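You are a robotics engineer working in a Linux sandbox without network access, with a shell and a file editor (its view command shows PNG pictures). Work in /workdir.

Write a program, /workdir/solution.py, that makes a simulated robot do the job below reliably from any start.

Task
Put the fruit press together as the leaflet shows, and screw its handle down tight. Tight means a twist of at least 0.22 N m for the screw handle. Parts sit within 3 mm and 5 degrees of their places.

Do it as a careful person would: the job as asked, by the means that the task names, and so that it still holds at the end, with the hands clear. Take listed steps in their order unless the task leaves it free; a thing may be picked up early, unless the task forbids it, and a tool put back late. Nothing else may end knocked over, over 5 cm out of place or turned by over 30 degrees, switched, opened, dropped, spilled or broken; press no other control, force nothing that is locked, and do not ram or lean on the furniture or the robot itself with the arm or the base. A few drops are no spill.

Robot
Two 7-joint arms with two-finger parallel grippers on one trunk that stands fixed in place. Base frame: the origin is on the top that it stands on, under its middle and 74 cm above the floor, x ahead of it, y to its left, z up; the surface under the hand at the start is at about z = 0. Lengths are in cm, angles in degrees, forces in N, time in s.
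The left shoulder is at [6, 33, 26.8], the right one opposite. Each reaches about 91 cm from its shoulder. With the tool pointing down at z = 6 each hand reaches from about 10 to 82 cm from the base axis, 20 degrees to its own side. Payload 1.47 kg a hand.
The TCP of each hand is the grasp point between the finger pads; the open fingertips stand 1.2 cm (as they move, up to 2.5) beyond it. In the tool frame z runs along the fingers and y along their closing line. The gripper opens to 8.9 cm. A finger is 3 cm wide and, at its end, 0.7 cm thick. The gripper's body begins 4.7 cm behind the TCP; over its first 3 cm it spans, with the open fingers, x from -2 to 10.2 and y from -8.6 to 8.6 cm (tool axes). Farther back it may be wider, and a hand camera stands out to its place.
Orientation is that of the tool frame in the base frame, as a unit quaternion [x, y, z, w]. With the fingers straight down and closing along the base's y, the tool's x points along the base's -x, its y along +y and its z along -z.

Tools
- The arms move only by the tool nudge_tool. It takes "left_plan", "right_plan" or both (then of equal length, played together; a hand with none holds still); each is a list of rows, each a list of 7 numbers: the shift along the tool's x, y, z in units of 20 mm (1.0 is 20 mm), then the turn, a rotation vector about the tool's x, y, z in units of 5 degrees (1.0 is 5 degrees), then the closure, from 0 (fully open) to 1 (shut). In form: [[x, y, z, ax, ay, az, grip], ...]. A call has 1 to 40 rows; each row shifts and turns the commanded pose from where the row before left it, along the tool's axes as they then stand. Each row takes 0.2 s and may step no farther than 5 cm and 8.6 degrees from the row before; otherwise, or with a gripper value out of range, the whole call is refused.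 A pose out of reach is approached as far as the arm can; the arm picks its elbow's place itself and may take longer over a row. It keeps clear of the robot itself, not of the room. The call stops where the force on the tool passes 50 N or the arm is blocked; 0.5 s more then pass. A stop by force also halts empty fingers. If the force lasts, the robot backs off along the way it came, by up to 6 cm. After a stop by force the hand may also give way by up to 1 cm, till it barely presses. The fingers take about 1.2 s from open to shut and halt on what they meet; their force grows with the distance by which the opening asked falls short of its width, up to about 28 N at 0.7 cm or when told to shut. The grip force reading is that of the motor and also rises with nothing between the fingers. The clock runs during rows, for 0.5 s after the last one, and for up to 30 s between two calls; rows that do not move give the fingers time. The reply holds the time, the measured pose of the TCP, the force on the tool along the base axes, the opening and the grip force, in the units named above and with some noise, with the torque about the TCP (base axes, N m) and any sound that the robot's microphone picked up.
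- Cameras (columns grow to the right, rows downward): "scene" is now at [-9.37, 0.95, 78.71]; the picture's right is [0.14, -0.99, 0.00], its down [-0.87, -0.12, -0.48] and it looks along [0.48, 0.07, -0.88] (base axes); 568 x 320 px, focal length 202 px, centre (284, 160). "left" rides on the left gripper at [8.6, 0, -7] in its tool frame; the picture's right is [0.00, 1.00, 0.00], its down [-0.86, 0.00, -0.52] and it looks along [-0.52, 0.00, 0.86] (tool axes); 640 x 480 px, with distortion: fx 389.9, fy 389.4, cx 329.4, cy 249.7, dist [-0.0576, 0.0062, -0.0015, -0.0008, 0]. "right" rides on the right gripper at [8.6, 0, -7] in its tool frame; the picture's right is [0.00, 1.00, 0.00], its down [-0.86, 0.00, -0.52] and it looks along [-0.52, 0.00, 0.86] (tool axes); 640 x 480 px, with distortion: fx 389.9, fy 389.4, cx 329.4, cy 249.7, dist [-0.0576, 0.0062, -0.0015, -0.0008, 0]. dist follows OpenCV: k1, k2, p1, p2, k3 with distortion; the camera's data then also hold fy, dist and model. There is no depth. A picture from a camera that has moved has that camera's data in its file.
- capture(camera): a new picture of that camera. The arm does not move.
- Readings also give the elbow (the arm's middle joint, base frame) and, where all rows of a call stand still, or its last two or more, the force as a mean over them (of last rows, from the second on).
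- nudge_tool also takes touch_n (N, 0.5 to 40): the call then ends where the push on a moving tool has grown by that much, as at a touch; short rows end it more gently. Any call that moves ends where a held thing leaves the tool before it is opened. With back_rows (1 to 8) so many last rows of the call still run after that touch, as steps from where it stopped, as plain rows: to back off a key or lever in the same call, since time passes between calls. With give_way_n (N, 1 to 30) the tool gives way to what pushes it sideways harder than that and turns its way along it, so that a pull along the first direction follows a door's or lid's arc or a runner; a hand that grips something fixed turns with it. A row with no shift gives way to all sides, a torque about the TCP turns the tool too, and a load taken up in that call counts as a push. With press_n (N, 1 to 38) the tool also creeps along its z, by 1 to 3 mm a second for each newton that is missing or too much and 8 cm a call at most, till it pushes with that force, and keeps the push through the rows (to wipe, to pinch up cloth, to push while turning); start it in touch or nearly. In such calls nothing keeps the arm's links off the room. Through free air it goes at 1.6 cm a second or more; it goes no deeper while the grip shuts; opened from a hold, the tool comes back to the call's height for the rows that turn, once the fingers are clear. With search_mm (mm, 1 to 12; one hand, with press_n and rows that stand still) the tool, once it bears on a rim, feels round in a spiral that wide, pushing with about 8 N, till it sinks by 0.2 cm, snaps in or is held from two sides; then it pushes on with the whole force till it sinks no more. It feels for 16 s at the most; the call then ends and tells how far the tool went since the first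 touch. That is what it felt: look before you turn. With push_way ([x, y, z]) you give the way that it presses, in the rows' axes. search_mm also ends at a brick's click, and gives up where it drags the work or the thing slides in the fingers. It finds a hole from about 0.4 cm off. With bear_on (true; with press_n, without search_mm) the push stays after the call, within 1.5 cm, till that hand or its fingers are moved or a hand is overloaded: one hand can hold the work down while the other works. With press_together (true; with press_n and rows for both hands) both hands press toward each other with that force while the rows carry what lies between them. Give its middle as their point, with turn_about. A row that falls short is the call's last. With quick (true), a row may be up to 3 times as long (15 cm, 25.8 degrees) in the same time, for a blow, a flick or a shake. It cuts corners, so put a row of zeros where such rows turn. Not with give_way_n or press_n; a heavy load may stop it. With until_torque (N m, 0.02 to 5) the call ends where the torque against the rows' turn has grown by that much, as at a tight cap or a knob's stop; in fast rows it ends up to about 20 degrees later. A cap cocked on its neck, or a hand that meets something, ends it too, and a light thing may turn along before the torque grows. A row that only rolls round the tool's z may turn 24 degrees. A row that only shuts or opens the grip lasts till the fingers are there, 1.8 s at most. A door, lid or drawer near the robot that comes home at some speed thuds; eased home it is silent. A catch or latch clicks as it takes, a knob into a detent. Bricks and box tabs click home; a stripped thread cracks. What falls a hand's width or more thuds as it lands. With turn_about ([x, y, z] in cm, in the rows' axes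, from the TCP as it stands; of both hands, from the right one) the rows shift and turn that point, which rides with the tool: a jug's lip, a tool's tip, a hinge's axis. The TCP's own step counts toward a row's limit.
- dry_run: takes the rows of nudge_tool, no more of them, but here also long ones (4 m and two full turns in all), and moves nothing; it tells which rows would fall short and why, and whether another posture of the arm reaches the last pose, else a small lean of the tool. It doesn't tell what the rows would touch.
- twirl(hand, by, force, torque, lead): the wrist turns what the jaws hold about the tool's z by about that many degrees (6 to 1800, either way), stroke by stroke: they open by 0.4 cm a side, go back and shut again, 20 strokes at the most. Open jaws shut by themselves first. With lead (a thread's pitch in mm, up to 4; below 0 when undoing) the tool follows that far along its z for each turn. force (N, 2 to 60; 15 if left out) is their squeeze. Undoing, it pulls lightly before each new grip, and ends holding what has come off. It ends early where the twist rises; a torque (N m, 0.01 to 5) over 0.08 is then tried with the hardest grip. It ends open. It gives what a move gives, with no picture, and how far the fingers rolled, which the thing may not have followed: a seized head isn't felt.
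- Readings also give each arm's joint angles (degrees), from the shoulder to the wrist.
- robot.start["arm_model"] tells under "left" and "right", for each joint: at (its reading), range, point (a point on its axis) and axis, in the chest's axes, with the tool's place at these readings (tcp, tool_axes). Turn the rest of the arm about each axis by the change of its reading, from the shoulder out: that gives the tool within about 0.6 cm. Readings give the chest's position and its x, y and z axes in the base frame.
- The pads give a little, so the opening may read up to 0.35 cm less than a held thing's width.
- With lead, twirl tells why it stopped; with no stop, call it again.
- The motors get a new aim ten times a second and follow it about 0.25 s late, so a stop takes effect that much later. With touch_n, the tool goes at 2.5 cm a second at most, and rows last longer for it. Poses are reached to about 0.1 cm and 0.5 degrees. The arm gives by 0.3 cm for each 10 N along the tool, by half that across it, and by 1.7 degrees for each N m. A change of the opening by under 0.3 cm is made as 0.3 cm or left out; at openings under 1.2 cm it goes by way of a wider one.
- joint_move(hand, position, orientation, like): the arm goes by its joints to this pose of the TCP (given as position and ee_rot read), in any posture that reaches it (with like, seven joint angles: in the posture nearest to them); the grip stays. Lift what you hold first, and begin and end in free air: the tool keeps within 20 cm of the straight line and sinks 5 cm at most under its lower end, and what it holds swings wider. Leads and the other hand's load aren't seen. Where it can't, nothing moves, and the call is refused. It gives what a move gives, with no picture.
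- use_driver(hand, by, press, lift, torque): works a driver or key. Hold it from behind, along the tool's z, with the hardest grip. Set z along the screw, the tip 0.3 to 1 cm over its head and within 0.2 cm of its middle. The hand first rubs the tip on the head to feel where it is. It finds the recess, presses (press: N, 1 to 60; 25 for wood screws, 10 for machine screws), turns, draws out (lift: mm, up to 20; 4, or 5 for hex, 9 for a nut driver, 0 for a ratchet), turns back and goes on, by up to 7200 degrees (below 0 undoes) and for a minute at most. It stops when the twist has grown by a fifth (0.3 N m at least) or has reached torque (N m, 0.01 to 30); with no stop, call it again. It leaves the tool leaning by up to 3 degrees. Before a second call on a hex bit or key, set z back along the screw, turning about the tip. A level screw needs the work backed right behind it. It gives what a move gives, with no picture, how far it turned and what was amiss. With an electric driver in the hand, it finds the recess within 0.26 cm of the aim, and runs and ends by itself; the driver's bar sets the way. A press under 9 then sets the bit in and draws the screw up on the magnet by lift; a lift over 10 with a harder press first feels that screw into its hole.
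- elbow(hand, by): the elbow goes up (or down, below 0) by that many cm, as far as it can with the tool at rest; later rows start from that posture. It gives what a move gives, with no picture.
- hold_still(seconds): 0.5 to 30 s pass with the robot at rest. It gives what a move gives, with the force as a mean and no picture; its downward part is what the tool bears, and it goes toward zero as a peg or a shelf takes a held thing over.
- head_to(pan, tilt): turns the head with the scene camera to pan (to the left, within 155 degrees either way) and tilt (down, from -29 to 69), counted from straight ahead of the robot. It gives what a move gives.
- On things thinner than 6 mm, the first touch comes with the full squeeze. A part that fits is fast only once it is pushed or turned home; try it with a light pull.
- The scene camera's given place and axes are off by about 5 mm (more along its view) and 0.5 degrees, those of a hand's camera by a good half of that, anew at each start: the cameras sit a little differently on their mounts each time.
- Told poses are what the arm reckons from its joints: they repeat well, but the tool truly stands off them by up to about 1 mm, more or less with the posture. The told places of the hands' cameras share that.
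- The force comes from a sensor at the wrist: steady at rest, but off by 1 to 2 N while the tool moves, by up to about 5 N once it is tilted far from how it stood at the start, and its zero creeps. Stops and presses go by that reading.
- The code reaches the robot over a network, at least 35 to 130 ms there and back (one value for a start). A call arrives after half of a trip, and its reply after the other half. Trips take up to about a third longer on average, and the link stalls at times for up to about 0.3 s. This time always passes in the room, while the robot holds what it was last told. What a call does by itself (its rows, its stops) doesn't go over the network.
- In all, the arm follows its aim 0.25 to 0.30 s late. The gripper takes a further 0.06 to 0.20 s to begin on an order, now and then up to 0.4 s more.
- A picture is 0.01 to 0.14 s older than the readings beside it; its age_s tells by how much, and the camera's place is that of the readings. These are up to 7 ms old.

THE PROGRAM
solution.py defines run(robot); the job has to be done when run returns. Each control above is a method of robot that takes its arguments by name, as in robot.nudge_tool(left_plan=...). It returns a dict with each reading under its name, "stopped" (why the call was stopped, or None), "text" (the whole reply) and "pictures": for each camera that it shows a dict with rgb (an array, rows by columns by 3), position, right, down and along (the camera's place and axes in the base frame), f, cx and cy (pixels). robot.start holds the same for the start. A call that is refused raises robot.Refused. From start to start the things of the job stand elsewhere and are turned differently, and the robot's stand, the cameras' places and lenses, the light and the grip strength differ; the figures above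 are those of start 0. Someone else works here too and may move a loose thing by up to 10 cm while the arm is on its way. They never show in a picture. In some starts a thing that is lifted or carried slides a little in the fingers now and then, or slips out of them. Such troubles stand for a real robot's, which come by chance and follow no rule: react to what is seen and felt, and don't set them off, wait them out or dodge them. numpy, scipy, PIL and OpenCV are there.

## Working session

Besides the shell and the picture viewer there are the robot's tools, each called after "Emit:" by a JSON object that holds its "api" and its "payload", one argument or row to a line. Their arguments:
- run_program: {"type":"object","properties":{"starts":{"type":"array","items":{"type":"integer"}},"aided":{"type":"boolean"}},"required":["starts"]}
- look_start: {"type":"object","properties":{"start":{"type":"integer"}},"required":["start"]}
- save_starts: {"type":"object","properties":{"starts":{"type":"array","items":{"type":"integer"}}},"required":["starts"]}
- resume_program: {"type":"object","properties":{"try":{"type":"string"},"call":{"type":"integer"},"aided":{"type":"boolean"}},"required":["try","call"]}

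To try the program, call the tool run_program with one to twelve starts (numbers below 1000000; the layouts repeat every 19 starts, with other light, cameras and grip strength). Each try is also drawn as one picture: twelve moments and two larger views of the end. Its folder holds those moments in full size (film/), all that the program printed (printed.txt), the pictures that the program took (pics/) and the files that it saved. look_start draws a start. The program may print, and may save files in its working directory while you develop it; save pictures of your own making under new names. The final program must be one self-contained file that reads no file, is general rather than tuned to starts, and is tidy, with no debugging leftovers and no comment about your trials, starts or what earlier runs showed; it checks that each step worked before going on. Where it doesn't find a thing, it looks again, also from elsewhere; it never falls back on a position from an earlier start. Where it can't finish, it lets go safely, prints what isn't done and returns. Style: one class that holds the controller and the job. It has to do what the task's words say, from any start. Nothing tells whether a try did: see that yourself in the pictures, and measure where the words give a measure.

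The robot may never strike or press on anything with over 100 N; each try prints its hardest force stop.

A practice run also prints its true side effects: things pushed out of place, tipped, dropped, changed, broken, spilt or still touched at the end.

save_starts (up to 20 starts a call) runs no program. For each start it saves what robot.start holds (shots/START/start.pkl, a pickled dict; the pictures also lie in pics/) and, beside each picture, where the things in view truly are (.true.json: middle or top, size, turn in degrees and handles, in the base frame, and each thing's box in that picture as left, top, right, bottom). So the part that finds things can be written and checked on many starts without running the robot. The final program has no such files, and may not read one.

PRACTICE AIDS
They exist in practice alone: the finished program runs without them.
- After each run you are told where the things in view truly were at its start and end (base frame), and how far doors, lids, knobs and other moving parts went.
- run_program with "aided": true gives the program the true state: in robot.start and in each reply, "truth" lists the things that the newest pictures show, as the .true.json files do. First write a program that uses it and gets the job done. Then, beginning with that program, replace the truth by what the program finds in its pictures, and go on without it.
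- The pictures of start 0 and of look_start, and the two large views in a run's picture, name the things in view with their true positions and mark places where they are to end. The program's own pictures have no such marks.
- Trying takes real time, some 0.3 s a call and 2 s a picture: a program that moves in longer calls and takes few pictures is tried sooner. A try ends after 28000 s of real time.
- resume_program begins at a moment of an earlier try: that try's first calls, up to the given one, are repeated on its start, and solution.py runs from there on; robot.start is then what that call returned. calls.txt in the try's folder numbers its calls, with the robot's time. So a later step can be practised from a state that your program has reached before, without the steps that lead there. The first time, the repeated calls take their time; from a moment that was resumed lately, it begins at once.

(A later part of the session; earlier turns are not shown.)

View /tmp/m.png

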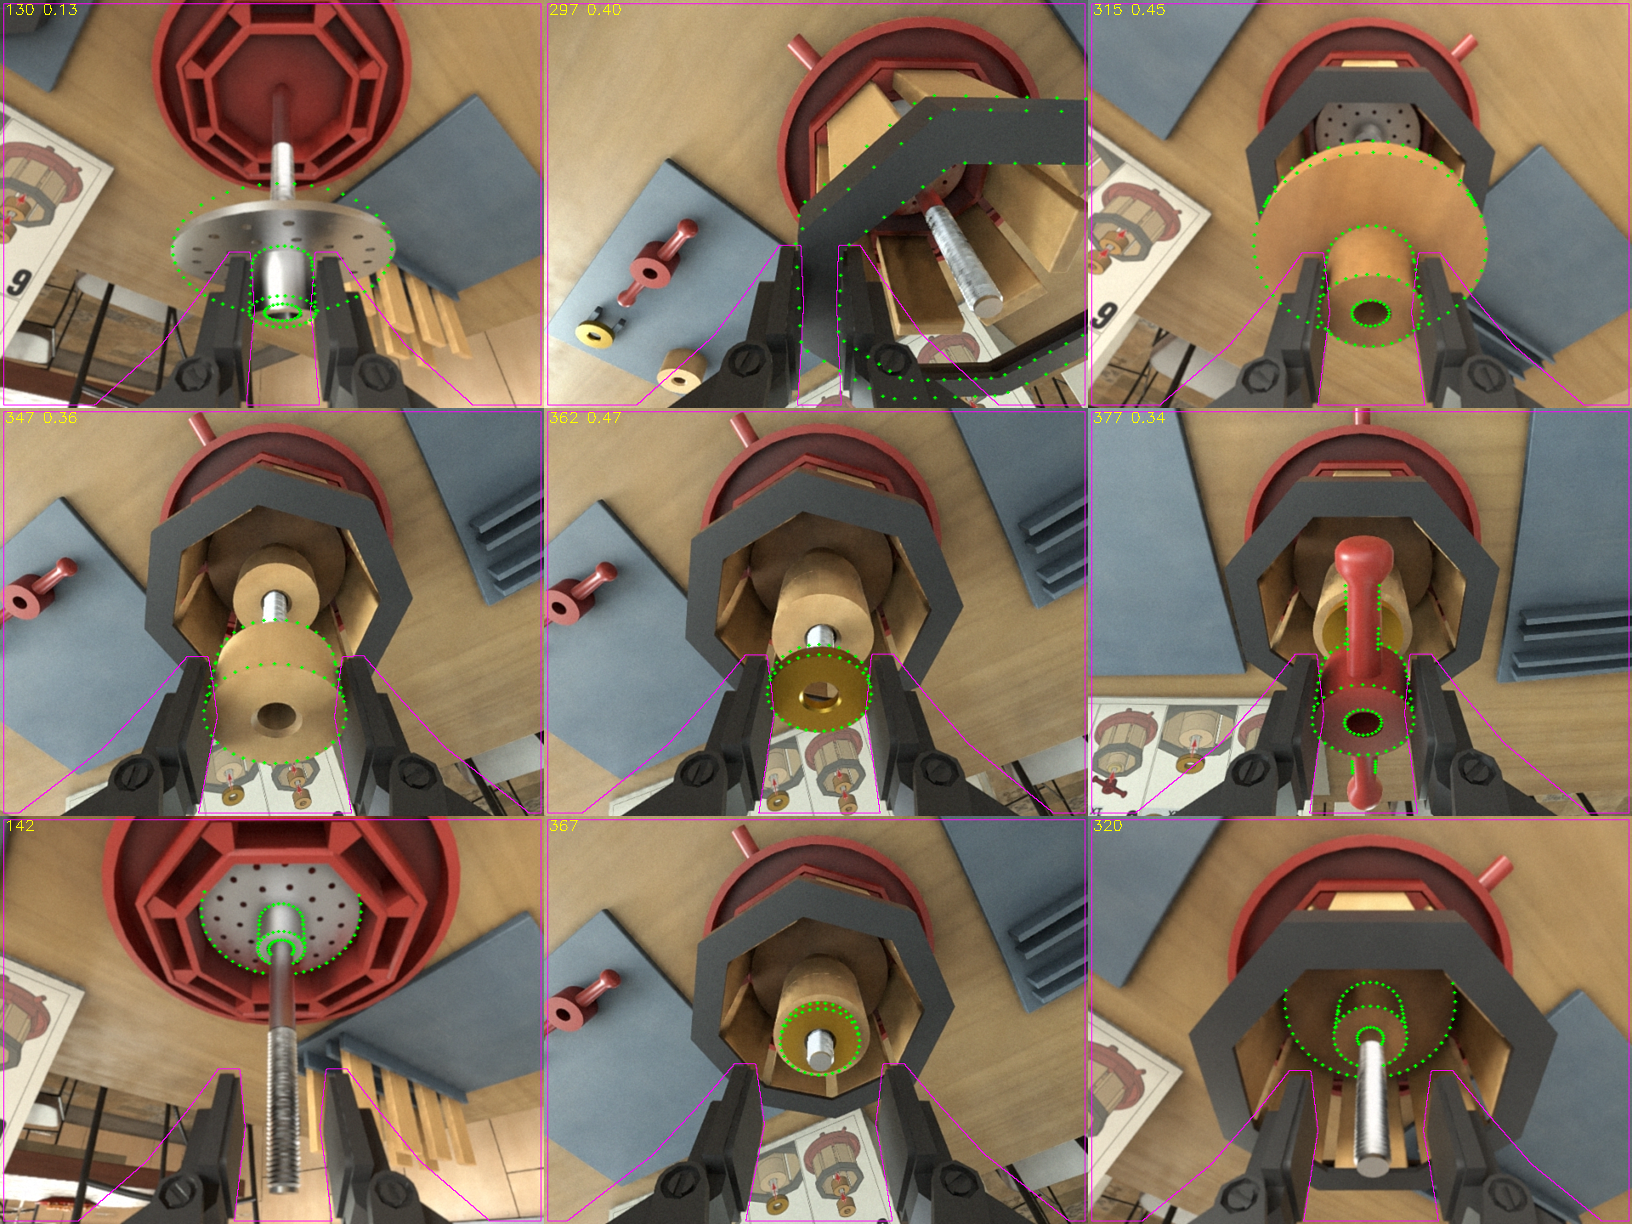

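```bash
cd /workdir && cat build.sh && cat src/a_head.py src/b_geom.py
```

```text
#!/bin/bash
# ./build.sh dev  -> solution.py with logging;  ./build.sh -> final
cd /workdir; cat src/a_head.py src/b_geom.py src/c_vis.py src/d_job.py > solution.py
[ "$1" = dev ] && cat dev/logger.py >> solution.py
[ -n "$2" ] && cat $2 >> solution.py
python3 -c "import solution" && rm -f log.txt && wc -l solution.py
"""Puts the fruit press together as its leaflet shows and screws the handle tight.

Lengths are in cm, angles in degrees. A pose is a 4 x 4 matrix in the base frame; a part's own
frame has its origin in the middle of its underside and z up. Parts are found by fitting the
edges of their shapes to the pictures of the hand cameras.
"""
import itertools
import time
from types import SimpleNamespace

import cv2
import numpy as np
from scipy.optimize import least_squares
from scipy.spatial.transform import Rotation


# ---------------------------------------------------------------- poses

def frame(place=(0, 0, 0), turn=(0, 0, 0)):
    """The pose with this place and this rotation vector."""
    pose = np.eye(4)
    pose[:3, :3] = cv2.Rodrigues(np.radians(np.asarray(turn, float)))[0]
    pose[:3, 3] = place
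    return pose


def yawed(angle):
    return frame(turn=(0, 0, angle))


def pitched(angle):
    return frame(turn=(0, angle, 0))


def raised(height):
    return frame((0, 0, height))


def inverse(pose):
    return np.linalg.inv(pose)


def carried(pose, points):
    return np.asarray(points, float) @ pose[:3, :3].T + pose[:3, 3]


def turn_of(pose):
    return Rotation.from_matrix(pose[:3, :3]).as_rotvec(degrees=True)


def wrapped(angle, period=360):
    return (angle + period / 2) % period - period / 2


def heading(pose):
    """How far the pose's y axis is turned from the base's, seen from above."""
    return np.degrees(np.arctan2(-pose[0, 1], pose[1, 1]))


def tilt(pose):
    return np.degrees(np.arccos(np.clip(pose[2, 2], -1, 1)))


def apart(a, b):
    return np.linalg.norm(a[:3, 3] - b[:3, 3])


def grid(*axes):
    return np.array(list(itertools.product(*axes)), float)


def span(half, step):
    count = round(half / step)
    return np.arange(-count, count + 1) * step


# ---------------------------------------------------------------- shapes
# An edge point is a row of place and tangent; a solid is convex, a row for each of its planes.

def circle(radius, z):
    angle = np.linspace(0, 2 * np.pi, int(20 + 7 * radius), endpoint=False)
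    cos, sin = np.cos(angle), np.sin(angle)
    return np.c_[radius * cos, radius * sin, np.full_like(cos, z), -sin, cos, 0 * cos]


def line(start, end, count):
    way = np.subtract(end, start)
    return np.c_[np.linspace(start, end, count), np.tile(way / np.linalg.norm(way), (count, 1))]


def moved(pose, edges):
    return np.c_[carried(pose, edges[:, :3]), edges[:, 3:] @ pose[:3, :3].T]


def eightfold(edges):
    return np.vstack([moved(yawed(45 * k), edges) for k in range(8)])


def octagon(apothem, z, half):
    return eightfold(line((apothem, -half, z), (apothem, half, z), 6))


def cylinder(radius, low, high):
    normals = circle(1, 0)[:, :3]
    return np.vstack([np.c_[normals, np.full(len(normals), -radius)],
                      [0, 0, -1, low], [0, 0, 1, -high]])


def box(low, high):
    return np.vstack([np.c_[-np.eye(3), low], np.c_[np.eye(3), np.negative(high)]])


def wall(inner, outer, low, high):
    """An eight-sided wall, as eight solids."""
    side = np.vstack([box((inner, -9, low), (outer, 9, high)),
                      [-0.383, 0.924, 0, 0], [-0.383, -0.924, 0, 0]])
    return [side @ yawed(45 * k) for k in range(8)]


def new_shape(name, colour, skin, edges, solids, rods=(), period=0, **more):
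    """skin: points that show the colour; rods: (radius, end, end) of round pieces, whose outline
    depends on the view; period: the turn about z after which it looks the same, 0 if round."""
    return SimpleNamespace(name=name, colour=colour, skin=np.asarray(skin)[:, :3],
                           edges=np.vstack(edges), solids=solids, rods=rods, period=period, **more)


def round_shape(name, colour, tiers, bore, **more):
    """A stack of cylinders (radius, low, high), of which the top one is gripped; bore is the
    radius and the height of the upper edge of its hole."""
    radius, _, height = tiers[-1]
    wide, _, shoulder = tiers[0]
    skin = circle((wide + (radius if len(tiers) > 1 else bore[0])) / 2, shoulder)[::3]
    edges = [circle(*bore)] + [circle(r, high) for r, _, high in tiers]
    edges += [circle(r, low) for r, low, high in tiers if high - low > 0.5]
    return new_shape(name, colour, skin, edges, [cylinder(*tier) for tier in tiers],
                     [(r, (0, 0, low), (0, 0, high)) for r, low, high in tiers if high - low > 1],
                     height=height, width=2 * radius, **more)


def base_shape():
    pocket_ends = np.vstack([line((5.35, y, 4.69), (5.85, y, 4.69), 3) for y in (-1.806, 1.806)])
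    edges = [octagon(6.615, 4.8, 2.2), octagon(4.525, 4.79, 1.5), octagon(5.083, 4.6, 1.4),
             octagon(6.106, 4.59, 1.4), eightfold(pocket_ends), circle(8.249, 3.99)]
    solids = [cylinder(8.8, 0, FLOOR), cylinder(0.55, FLOOR, SPINDLE_TOP),
              *wall(4.55, 6.6, FLOOR, 4.5)]
    return new_shape("base", "red", circle(7.6, 3.9)[::4], edges, solids, period=45)


def stave_shape():
    edges = [line((x, y, 1), (x, y, 9.5), 10) for x in (-1.77, 1.77) for y in (-0.49, 0.49)]
    for z in (0.03, 9.97):
        edges += [line((-1.5, y, z), (1.5, y, z), 8) for y in (-0.49, 0.49)]
        edges += [line((x, -0.3, z), (x, 0.3, z), 6) for x in (-1.77, 1.77)]
    skin = grid((-1.2, 0, 1.2), [0], (6, 8, 10))
    return new_shape("stave", "wood", skin, edges, [box((-1.78, -0.5, 0.02), (1.78, 0.5, 9.98))],
                     period=180, height=10, width=1.0, depth=2.0)


def hoop_shape():
    edges = [octagon(6.6, 1.7, 2.4), octagon(5.14, 1.7, 1.8), octagon(6.6, 0, 2.4)]
    solids = wall(5.14, 6.6, 1.3, 1.7) + wall(6.2, 6.6, 0, 1.3)
    return new_shape("hoop", "black", circle(6.0, 1.7)[::4], edges, solids, period=45,
                     height=1.7, width=1.45, depth=1.1)


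def handle_shape():
    shape = round_shape("handle", "red", [(1.7, 0, 2.4)], (0.62, 2.4), depth=1.8)
    shape.period = 180
    for side in (-1, 1):
        shape.rods += [(0.5, (2.0 * side, 0, 1.2), (3.2 * side, 0, 1.2)),
                       (0.5, (3.5 * side, 0, 1.2), (4.7 * side, 0, 1.2))]
        shape.skin = np.vstack([shape.skin, grid(side * np.arange(2.5, 6, 0.8), [0], [1.3])])
    shape.solids.append(cylinder(0.5, -6, 6) @ inverse(raised(1.2) @ pitched(90)))
    return shape


SIDES = {"left": 1, "right": -1}
DOWN = pitched(180)
MAT = 0.8
FLOOR = 2.6
SPINDLE_TOP = 16.3
ALOFT = 19.5
SEEN = 0.62
HOVER = 3.5
POCKETS = [yawed(45 * k) @ frame((0, 5.6, FLOOR)) for k in range(8)]
BASE = base_shape()
STAVE = stave_shape()
HOOP = hoop_shape()
HANDLE = handle_shape()
DISC = round_shape("sieve disc", "steel", [(4.3, 0, 0.3), (1.2, 0.3, 2.4)], (0.65, 2.4), depth=1.4)
PLATE = round_shape("pressing plate", "wood", [(4.8, 0, 1.2), (1.8, 1.2, 4.0)], (0.65, 4.0), depth=1.4)
SPACER = round_shape("spacer block", "wood", [(2.4, 0, 2.6)], (0.66, 2.4), depth=1.5)
WASHER = round_shape("washer", "brass", [(1.9, 0, 0.6)], (0.69, 0.47), depth=0.5)
COUNTS = {"sieve disc": 1, "stave": 8, "hoop": 1, "pressing plate": 1, "spacer block": 2,
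          "washer": 1, "handle": 1}


def fingertip(opening):
    """How far the fingertips stand beyond the TCP: they swing on links."""
    return np.sqrt(5.5 ** 2 - (opening / 2 - 0.894) ** 2) - 3.0


def finger_section(opening, side, back):
    """Points round a finger in the tool frame, this far behind its tip."""
    half = np.interp(back, (2, 8), (1.5, 1.9))
    thickness = np.interp(back, (0, 2, 4, 8), (0.7, 1.3, 1.9, 4.2))
    return grid((-half, 0, half), side * (opening / 2 + np.array([0, thickness / 2, thickness])),
                [fingertip(opening) - back])


def gripper_points(opening):
    """Points on the fingers, the body, the camera and the wrist, in the tool frame."""
    fingers = [finger_section(opening, side, back) for side in (-1, 1) for back in range(9)]
    return np.vstack(fingers + [grid(span(2, 1), span(5, 1), (-4.7, -6, -7.5)),
                                grid(np.arange(3.2, 10.3), span(3, 1), (-4.7, -8)),
                                grid(span(4.5, 1.5), span(4.5, 1.5), (-10, -14))])


def clearance(points, solids):
    return min((points @ planes[:, :3].T + planes[:, 3]).max(1).min() for planes in solids)
```

```bash
cd /workdir && cat src/c_vis.py
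```

```text
# ---------------------------------------------------------------- pictures

def camera_pose(picture):
    pose = frame(picture["position"])
    axes = np.array([picture["right"], picture["down"], picture["along"]]).T
    pose[:3, :3] = Rotation.from_matrix(axes).as_matrix()
    return pose


def colour_masks(rgb):
    """Wide classes of colour, which hold in any of the room's lights."""
    hue, saturation, value = cv2.split(cv2.cvtColor(rgb / 255, cv2.COLOR_RGB2HSV))
    return {"red": (abs(wrapped(hue)) < 16) & (saturation > 0.3),
            "wood": (hue > 12) & (hue < 65) & (saturation > 0.1) & (value > 0.25),
            "brass": (hue > 33) & (hue < 70) & (saturation > 0.3),
            "steel": (saturation < 0.25) & (value > 0.3),
            "black": (saturation < 0.4) & (value < 0.42)}


def edge_distances(rgb):
    """For eight directions, how far each pixel is from an edge that runs that way. Slopes that a
    wide blur keeps are shading, not edges."""
    def slopes(blur):
        image = cv2.GaussianBlur(np.sqrt(rgb + 20), (0, 0), blur)
        return np.array([cv2.Sobel(image, cv2.CV_32F, *order, scale=300) for order in ((1, 0), (0, 1))])

    fine, wide = slopes(1.3), slopes(4)
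    fine *= np.clip(1 - 0.9 * (fine * wide).sum(0) / ((fine * fine).sum(0) + 1), 0, 1)
    strength = np.hypot(*fine)
    gx, gy = np.take_along_axis(fine, strength.argmax(2)[None, ..., None], 3)[..., 0]
    least = max(50, 3.0 * np.percentile(strength.max(2), 35))
    edge = cv2.Canny(np.int16(gx), np.int16(gy), least, 1.5 * least, L2gradient=True) > 0
    way = np.degrees(np.arctan2(gx, -gy))
    return np.array([cv2.distanceTransform(
        np.uint8(~edge | (abs(wrapped(way - 22.5 * k, 180)) > 22.5)), cv2.DIST_L2, 3)
        for k in range(8)])


def new_view(picture, correction=np.eye(4)):
    """A picture, made ready for fitting; correction is where its camera truly sits."""
    rgb = picture["rgb"].astype(np.float32)
    free = np.zeros(rgb.shape[:2], np.uint8)
    free[4:-4, 4:-4] = 1
    return SimpleNamespace(
        pose=camera_pose(picture) @ correction, centre=np.array([picture["cx"], picture["cy"]]),
        focal=np.array([picture["f"], picture.get("fy", picture["f"])]),
        lens=picture.get("dist", [0] * 5), free=free, image=cv2.GaussianBlur(rgb, (0, 0), 0.7),
        colours=colour_masks(cv2.blur(rgb, (3, 3))), distances=edge_distances(rgb))


def project(view, points, correction=np.eye(4)):
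    local = carried(inverse(view.pose @ correction), points)
    depth = np.maximum(local[..., 2], 0.1)
    x, y = local[..., 0] / depth, local[..., 1] / depth
    k1, k2, p1, p2, k3 = view.lens
    r = np.minimum(x * x + y * y, 2)
    gain = 1 + r * (k1 + r * (k2 + r * k3))
    return np.stack([x * gain + 2 * p1 * x * y + p2 * (r + 2 * x * x),
                     y * gain + 2 * p2 * x * y + p1 * (r + 2 * y * y)], -1) * view.focal + view.centre


def pixels(view, points):
    """The rows and columns where points show; those outside fall on the picture's border."""
    spot = np.clip(np.rint(project(view, points)), 0, np.array(view.free.shape[::-1]) - 1)
    return spot[..., 1].astype(int), spot[..., 0].astype(int)


def mask(view, points):
    """Leaves what these points enclose in the picture out of all fitting."""
    hull = cv2.convexHull(np.int32(np.rint(project(view, points))))
    cv2.fillConvexPoly(view.free, hull, 0)
    cv2.polylines(view.free, [hull], True, 0, 2)


def mask_fingers(view, tool, opening):
    for side, backs in itertools.product((-1, 1), ((0, 2), (2, 4), (4, 8))):
        mask(view, carried(tool, np.vstack([finger_section(opening, side, back) for back in backs])))


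def solids_of(parts):
    return [solid @ inverse(part.pose) for part in parts for solid in part.shape.solids]


def hidden(eye, points, solids):
    """Which points lie behind or within one of the solids."""
    behind = np.zeros(len(points), bool)
    for planes in solids:
        slope = (points - eye) @ planes[:, :3].T + 1e-9
        cross = -(planes[:, :3] @ eye + planes[:, 3] + 0.04) / slope
        enter = np.where(slope < 0, cross, 0).max(1)
        behind |= enter < np.where(slope > 0, cross, 1).min(1).clip(max=1)
    return behind


def outline(view, shape, pose, screens=()):
    """The edges of a shape that face the camera and that no screening solid hides."""
    eye = carried(inverse(pose), view.pose[:3, 3])
    edges = [shape.edges]
    for radius, start, end in shape.rods:
        axis = line(start, end, 7)[1:-1]
        across = np.cross(axis[0, 3:], eye - start)
        distance = max(np.linalg.norm(across), 1.01 * radius)
        sine = radius / distance
        toward = np.cross(across, axis[0, 3:]) * sine
        for side in (-1, 1):
            edges.append(axis + np.r_[(toward + side * across * np.sqrt(1 - sine ** 2)) * sine, 0, 0, 0])
    edges = np.vstack(edges)
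    return edges[~hidden(eye, edges[:, :3], shape.solids + [solid @ pose for solid in screens])]


def picture_edges(view, edges):
    """Where edges show in the picture, their directions there, and how long they look."""
    spots = project(view, edges[:, :3])
    ways = project(view, edges[:, :3] + 0.01 * edges[:, 3:]) - spots
    lengths = np.linalg.norm(ways, axis=1) + 1e-9
    return spots, ways / lengths[:, None], lengths


def likeness(view, shape, pose, shifts=np.zeros((1, 3)), slack=0.0, screens=(), most=400):
    """From 0 to 1, how well the picture shows the shape at the pose, for each shift of it."""
    skin = carried(pose, shape.skin)
    rows, columns = pixels(view, skin[~hidden(view.pose[:3, 3], skin, screens)] + shifts[:, None])
    free = view.free[rows, columns]
    colour_share = (view.colours[shape.colour][rows, columns] * free).sum(1) / free.sum(1).clip(1)
    edges = moved(pose, outline(view, shape, pose, screens)) if colour_share.max() > 0.2 else []
    if len(edges) < 12:
        return np.zeros(len(shifts))
    edges = edges[np.linspace(0, len(edges) - 1, min(most, len(edges))).astype(int)]
    _, ways, lengths = picture_edges(view, edges)
    bins = np.rint(np.arctan2(ways[:, 1], ways[:, 0]) * 8 / np.pi).astype(int) % 8
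    rows, columns = pixels(view, edges[:, :3] + shifts[:, None])
    reach = 1.2 + slack * view.focal[0] / apart(view.pose, pose)
    weights = view.free[rows, columns] * lengths
    near = np.clip(1.6 - view.distances[bins, rows, columns] / reach, 0, 1)
    edge_share = (near * weights).sum(1) / np.maximum(weights.sum(1), 0.6 * lengths.sum())
    return edge_share * np.minimum(1, 0.2 + 1.2 * colour_share)


def nearest_edges(view, edges, reach):
    """The picture's edges within reach of the given ones: which have one, its spot, its normal."""
    spots, ways, _ = picture_edges(view, edges)
    normals = np.c_[-ways[:, 1], ways[:, 0]]
    offsets = span(reach + 1, 0.5)
    across = spots[:, None] + normals[:, None] * offsets[:, None]
    profile = sum(cv2.remap(view.image, np.float32(across + along * ways[:, None]), None,
                            cv2.INTER_LINEAR) for along in (-1.5, 0, 1.5)) / 3
    step = np.linalg.norm(profile[:, 2:] - profile[:, :-2], axis=2)
    before, here, after = step[:, :-2], step[:, 1:-1], step[:, 2:]
    offsets = offsets[2:-2]
    peaks = here * (here >= after) * (here > before) * np.exp(-0.85 * (offsets / reach) ** 2)
    best = np.arange(len(edges)), peaks.argmax(1)
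    fine = 0.25 * (before - after)[best] / np.minimum((before - 2 * here + after)[best], -1e-6)
    found = (peaks[best] > 3) & (view.free[pixels(view, edges[:, :3])] > 0)
    return found, (spots + normals * (offsets[best[1]] + fine)[:, None])[found], normals[found]


def fit_edges(view, shape, prior, spread, start, screens=()):
    """The pose near start that lays the shape's edges on those of the picture; spread tells how
    far it is likely to be from the prior, along and about the prior's axes."""
    change = inverse(prior) @ start
    state = np.r_[change[:3, 3], turn_of(change)]
    stiffness = np.asarray(spread, float) ** -2

    def pose(x):
        return prior @ frame(x[:3], x[3:])

    for reach in (4, 3, 2, 1.5):
        edges = outline(view, shape, pose(state), screens)
        if len(edges) < 12:
            break
        found, spots, normals = nearest_edges(view, moved(pose(state), edges), reach)
        for _ in range(3):
            error, *stepped = (
                ((project(view, carried(pose(state + step), edges[found, :3])) - spots) * normals).sum(1)
                for step in 1e-3 * np.eye(7, 6, -1))
            slopes = (np.array(stepped) - error) / 1e-3
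            weighted = slopes / (1 + (error * 3 / reach) ** 2)
            state -= np.linalg.solve(weighted @ slopes.T + np.diag(stiffness),
                                     weighted @ error + stiffness * state)
    return pose(state)


def fit_camera(views, poses):
    """From the base as it seems to stand in several views: its pose, where the camera truly sits,
    and the misfit in pixels that is left."""
    points = BASE.edges[::5, :3]
    seen = [project(view, carried(pose, points)) for view, pose in zip(views, poses)]
    first = frame((*poses[0][:2, 3], 0)) @ yawed(heading(poses[0]))
    spread = np.array([3, 3, 0.01, 10, 0.3, 0.3, 0.6, 0.3, 0.3, 0.3])

    def unpack(x):
        return first @ frame(x[:3], (0, 0, x[3])), frame(x[4:7], x[7:])

    def misfit(x):
        pose, correction = unpack(x)
        return np.r_[np.ravel([project(view, carried(pose, points), correction) - spots
                               for view, spots in zip(views, seen)]), x / spread]

    answer = least_squares(misfit, np.zeros(10))
    return *unpack(answer.x), np.sqrt(np.mean(answer.fun ** 2))


def home_in(view, shape, guess, shifts, turns, spread, screens=()):
    """The best pose near a guess, and its likeness; shifts and turns are in the guess's axes."""
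    shifts = shifts @ guess[:3, :3].T
    tries = []
    for turn in turns:
        pose = guess @ turn
        scores = likeness(view, shape, pose, shifts, 0.1, screens, 80)
        tries.append((scores.max(), frame(shifts[scores.argmax()]) @ pose))
    starts = [pose for _, pose in sorted(tries, key=lambda entry: -entry[0])[:3]]
    fits = [fit_edges(view, shape, guess, spread, start, screens) for start in starts]
    return max(((likeness(view, shape, pose, screens=screens)[0], pose) for pose in fits),
               key=lambda entry: entry[0])


def refine(view, shape, guess, screens=()):
    """A resting part's pose near a guess, and its likeness; it may lie askew on an edge."""
    turns = [yawed(angle) for angle in ((-4, 0, 4) if shape.period else [0])]
    depth = 0.1 if shape is STAVE else 0.8
    spread = [1, 1, depth / 2, 0.3, 0.3, 6]
    level = home_in(view, shape, guess, grid(span(0.8, 0.2), span(0.8, 0.2), span(depth, 0.4)),
                    turns, spread, screens)
    if shape in (BASE, STAVE) or level[0] < 0.3:
        return level
    turns = [frame(turn=carried(yawed(way), (angle, 0, 0)))
             for angle in (0, 7, 15) for way in range(0, 360 if angle else 1, 45)]
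    spread[3:5] = 12, 12
    askew = home_in(view, shape, level[1], grid(span(0.6, 0.2), span(0.6, 0.2), span(0.4, 0.4)),
                    turns, spread, screens)
    return askew if askew[0] > level[0] + 0.05 else level


def spot_all(view, shape, around, radius, most, screens=()):
    """Up to so many poses at which the picture shows the shape, within a radius of a place."""
    shifts = grid(span(3, 0.6), span(3, 0.6), [0])
    turns = np.arange(0, shape.period, 7.5) if shape.period else [0]
    rests = [raised(0 if shape is BASE else MAT) @ yawed(angle) for angle in turns]
    tries = []
    for tile in grid(span(radius, 6), span(radius, 6), [0]) + [*around[:2], 0]:
        if view.free[pixels(view, tile + shifts + rests[0][:3, 3] + shape.skin.mean(0))].any():
            for rest in rests:
                scores = likeness(view, shape, frame(tile) @ rest, shifts, 0.35, screens, 60)
                tries.append((scores.max(), frame(tile + shifts[scores.argmax()]) @ rest))
    guesses = []
    for score, pose in sorted(tries, key=lambda entry: -entry[0]):
        if score > 0.45 and all(apart(pose, other) > 1.5 for other in guesses):
            guesses.append(pose)
    poses = [refine(view, shape, guess, screens)[1] for guess in guesses[:2 * most + 3]]
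    poses = [pose for pose in poses
             if view.free[pixels(view, carried(pose, shape.edges[:, :3]))].mean() > 0.85]
    rest_of_view = SimpleNamespace(**{**vars(view), "free": view.free.copy()})
    found = []
    while poses and len(found) < most:
        scores = [likeness(rest_of_view, shape, pose, screens=screens)[0] for pose in poses]
        if max(scores) < SEEN:
            break
        found.append(poses.pop(np.argmax(scores)))
        mask(rest_of_view, carried(found[-1], shape.edges[:, :3]))
    return found
```

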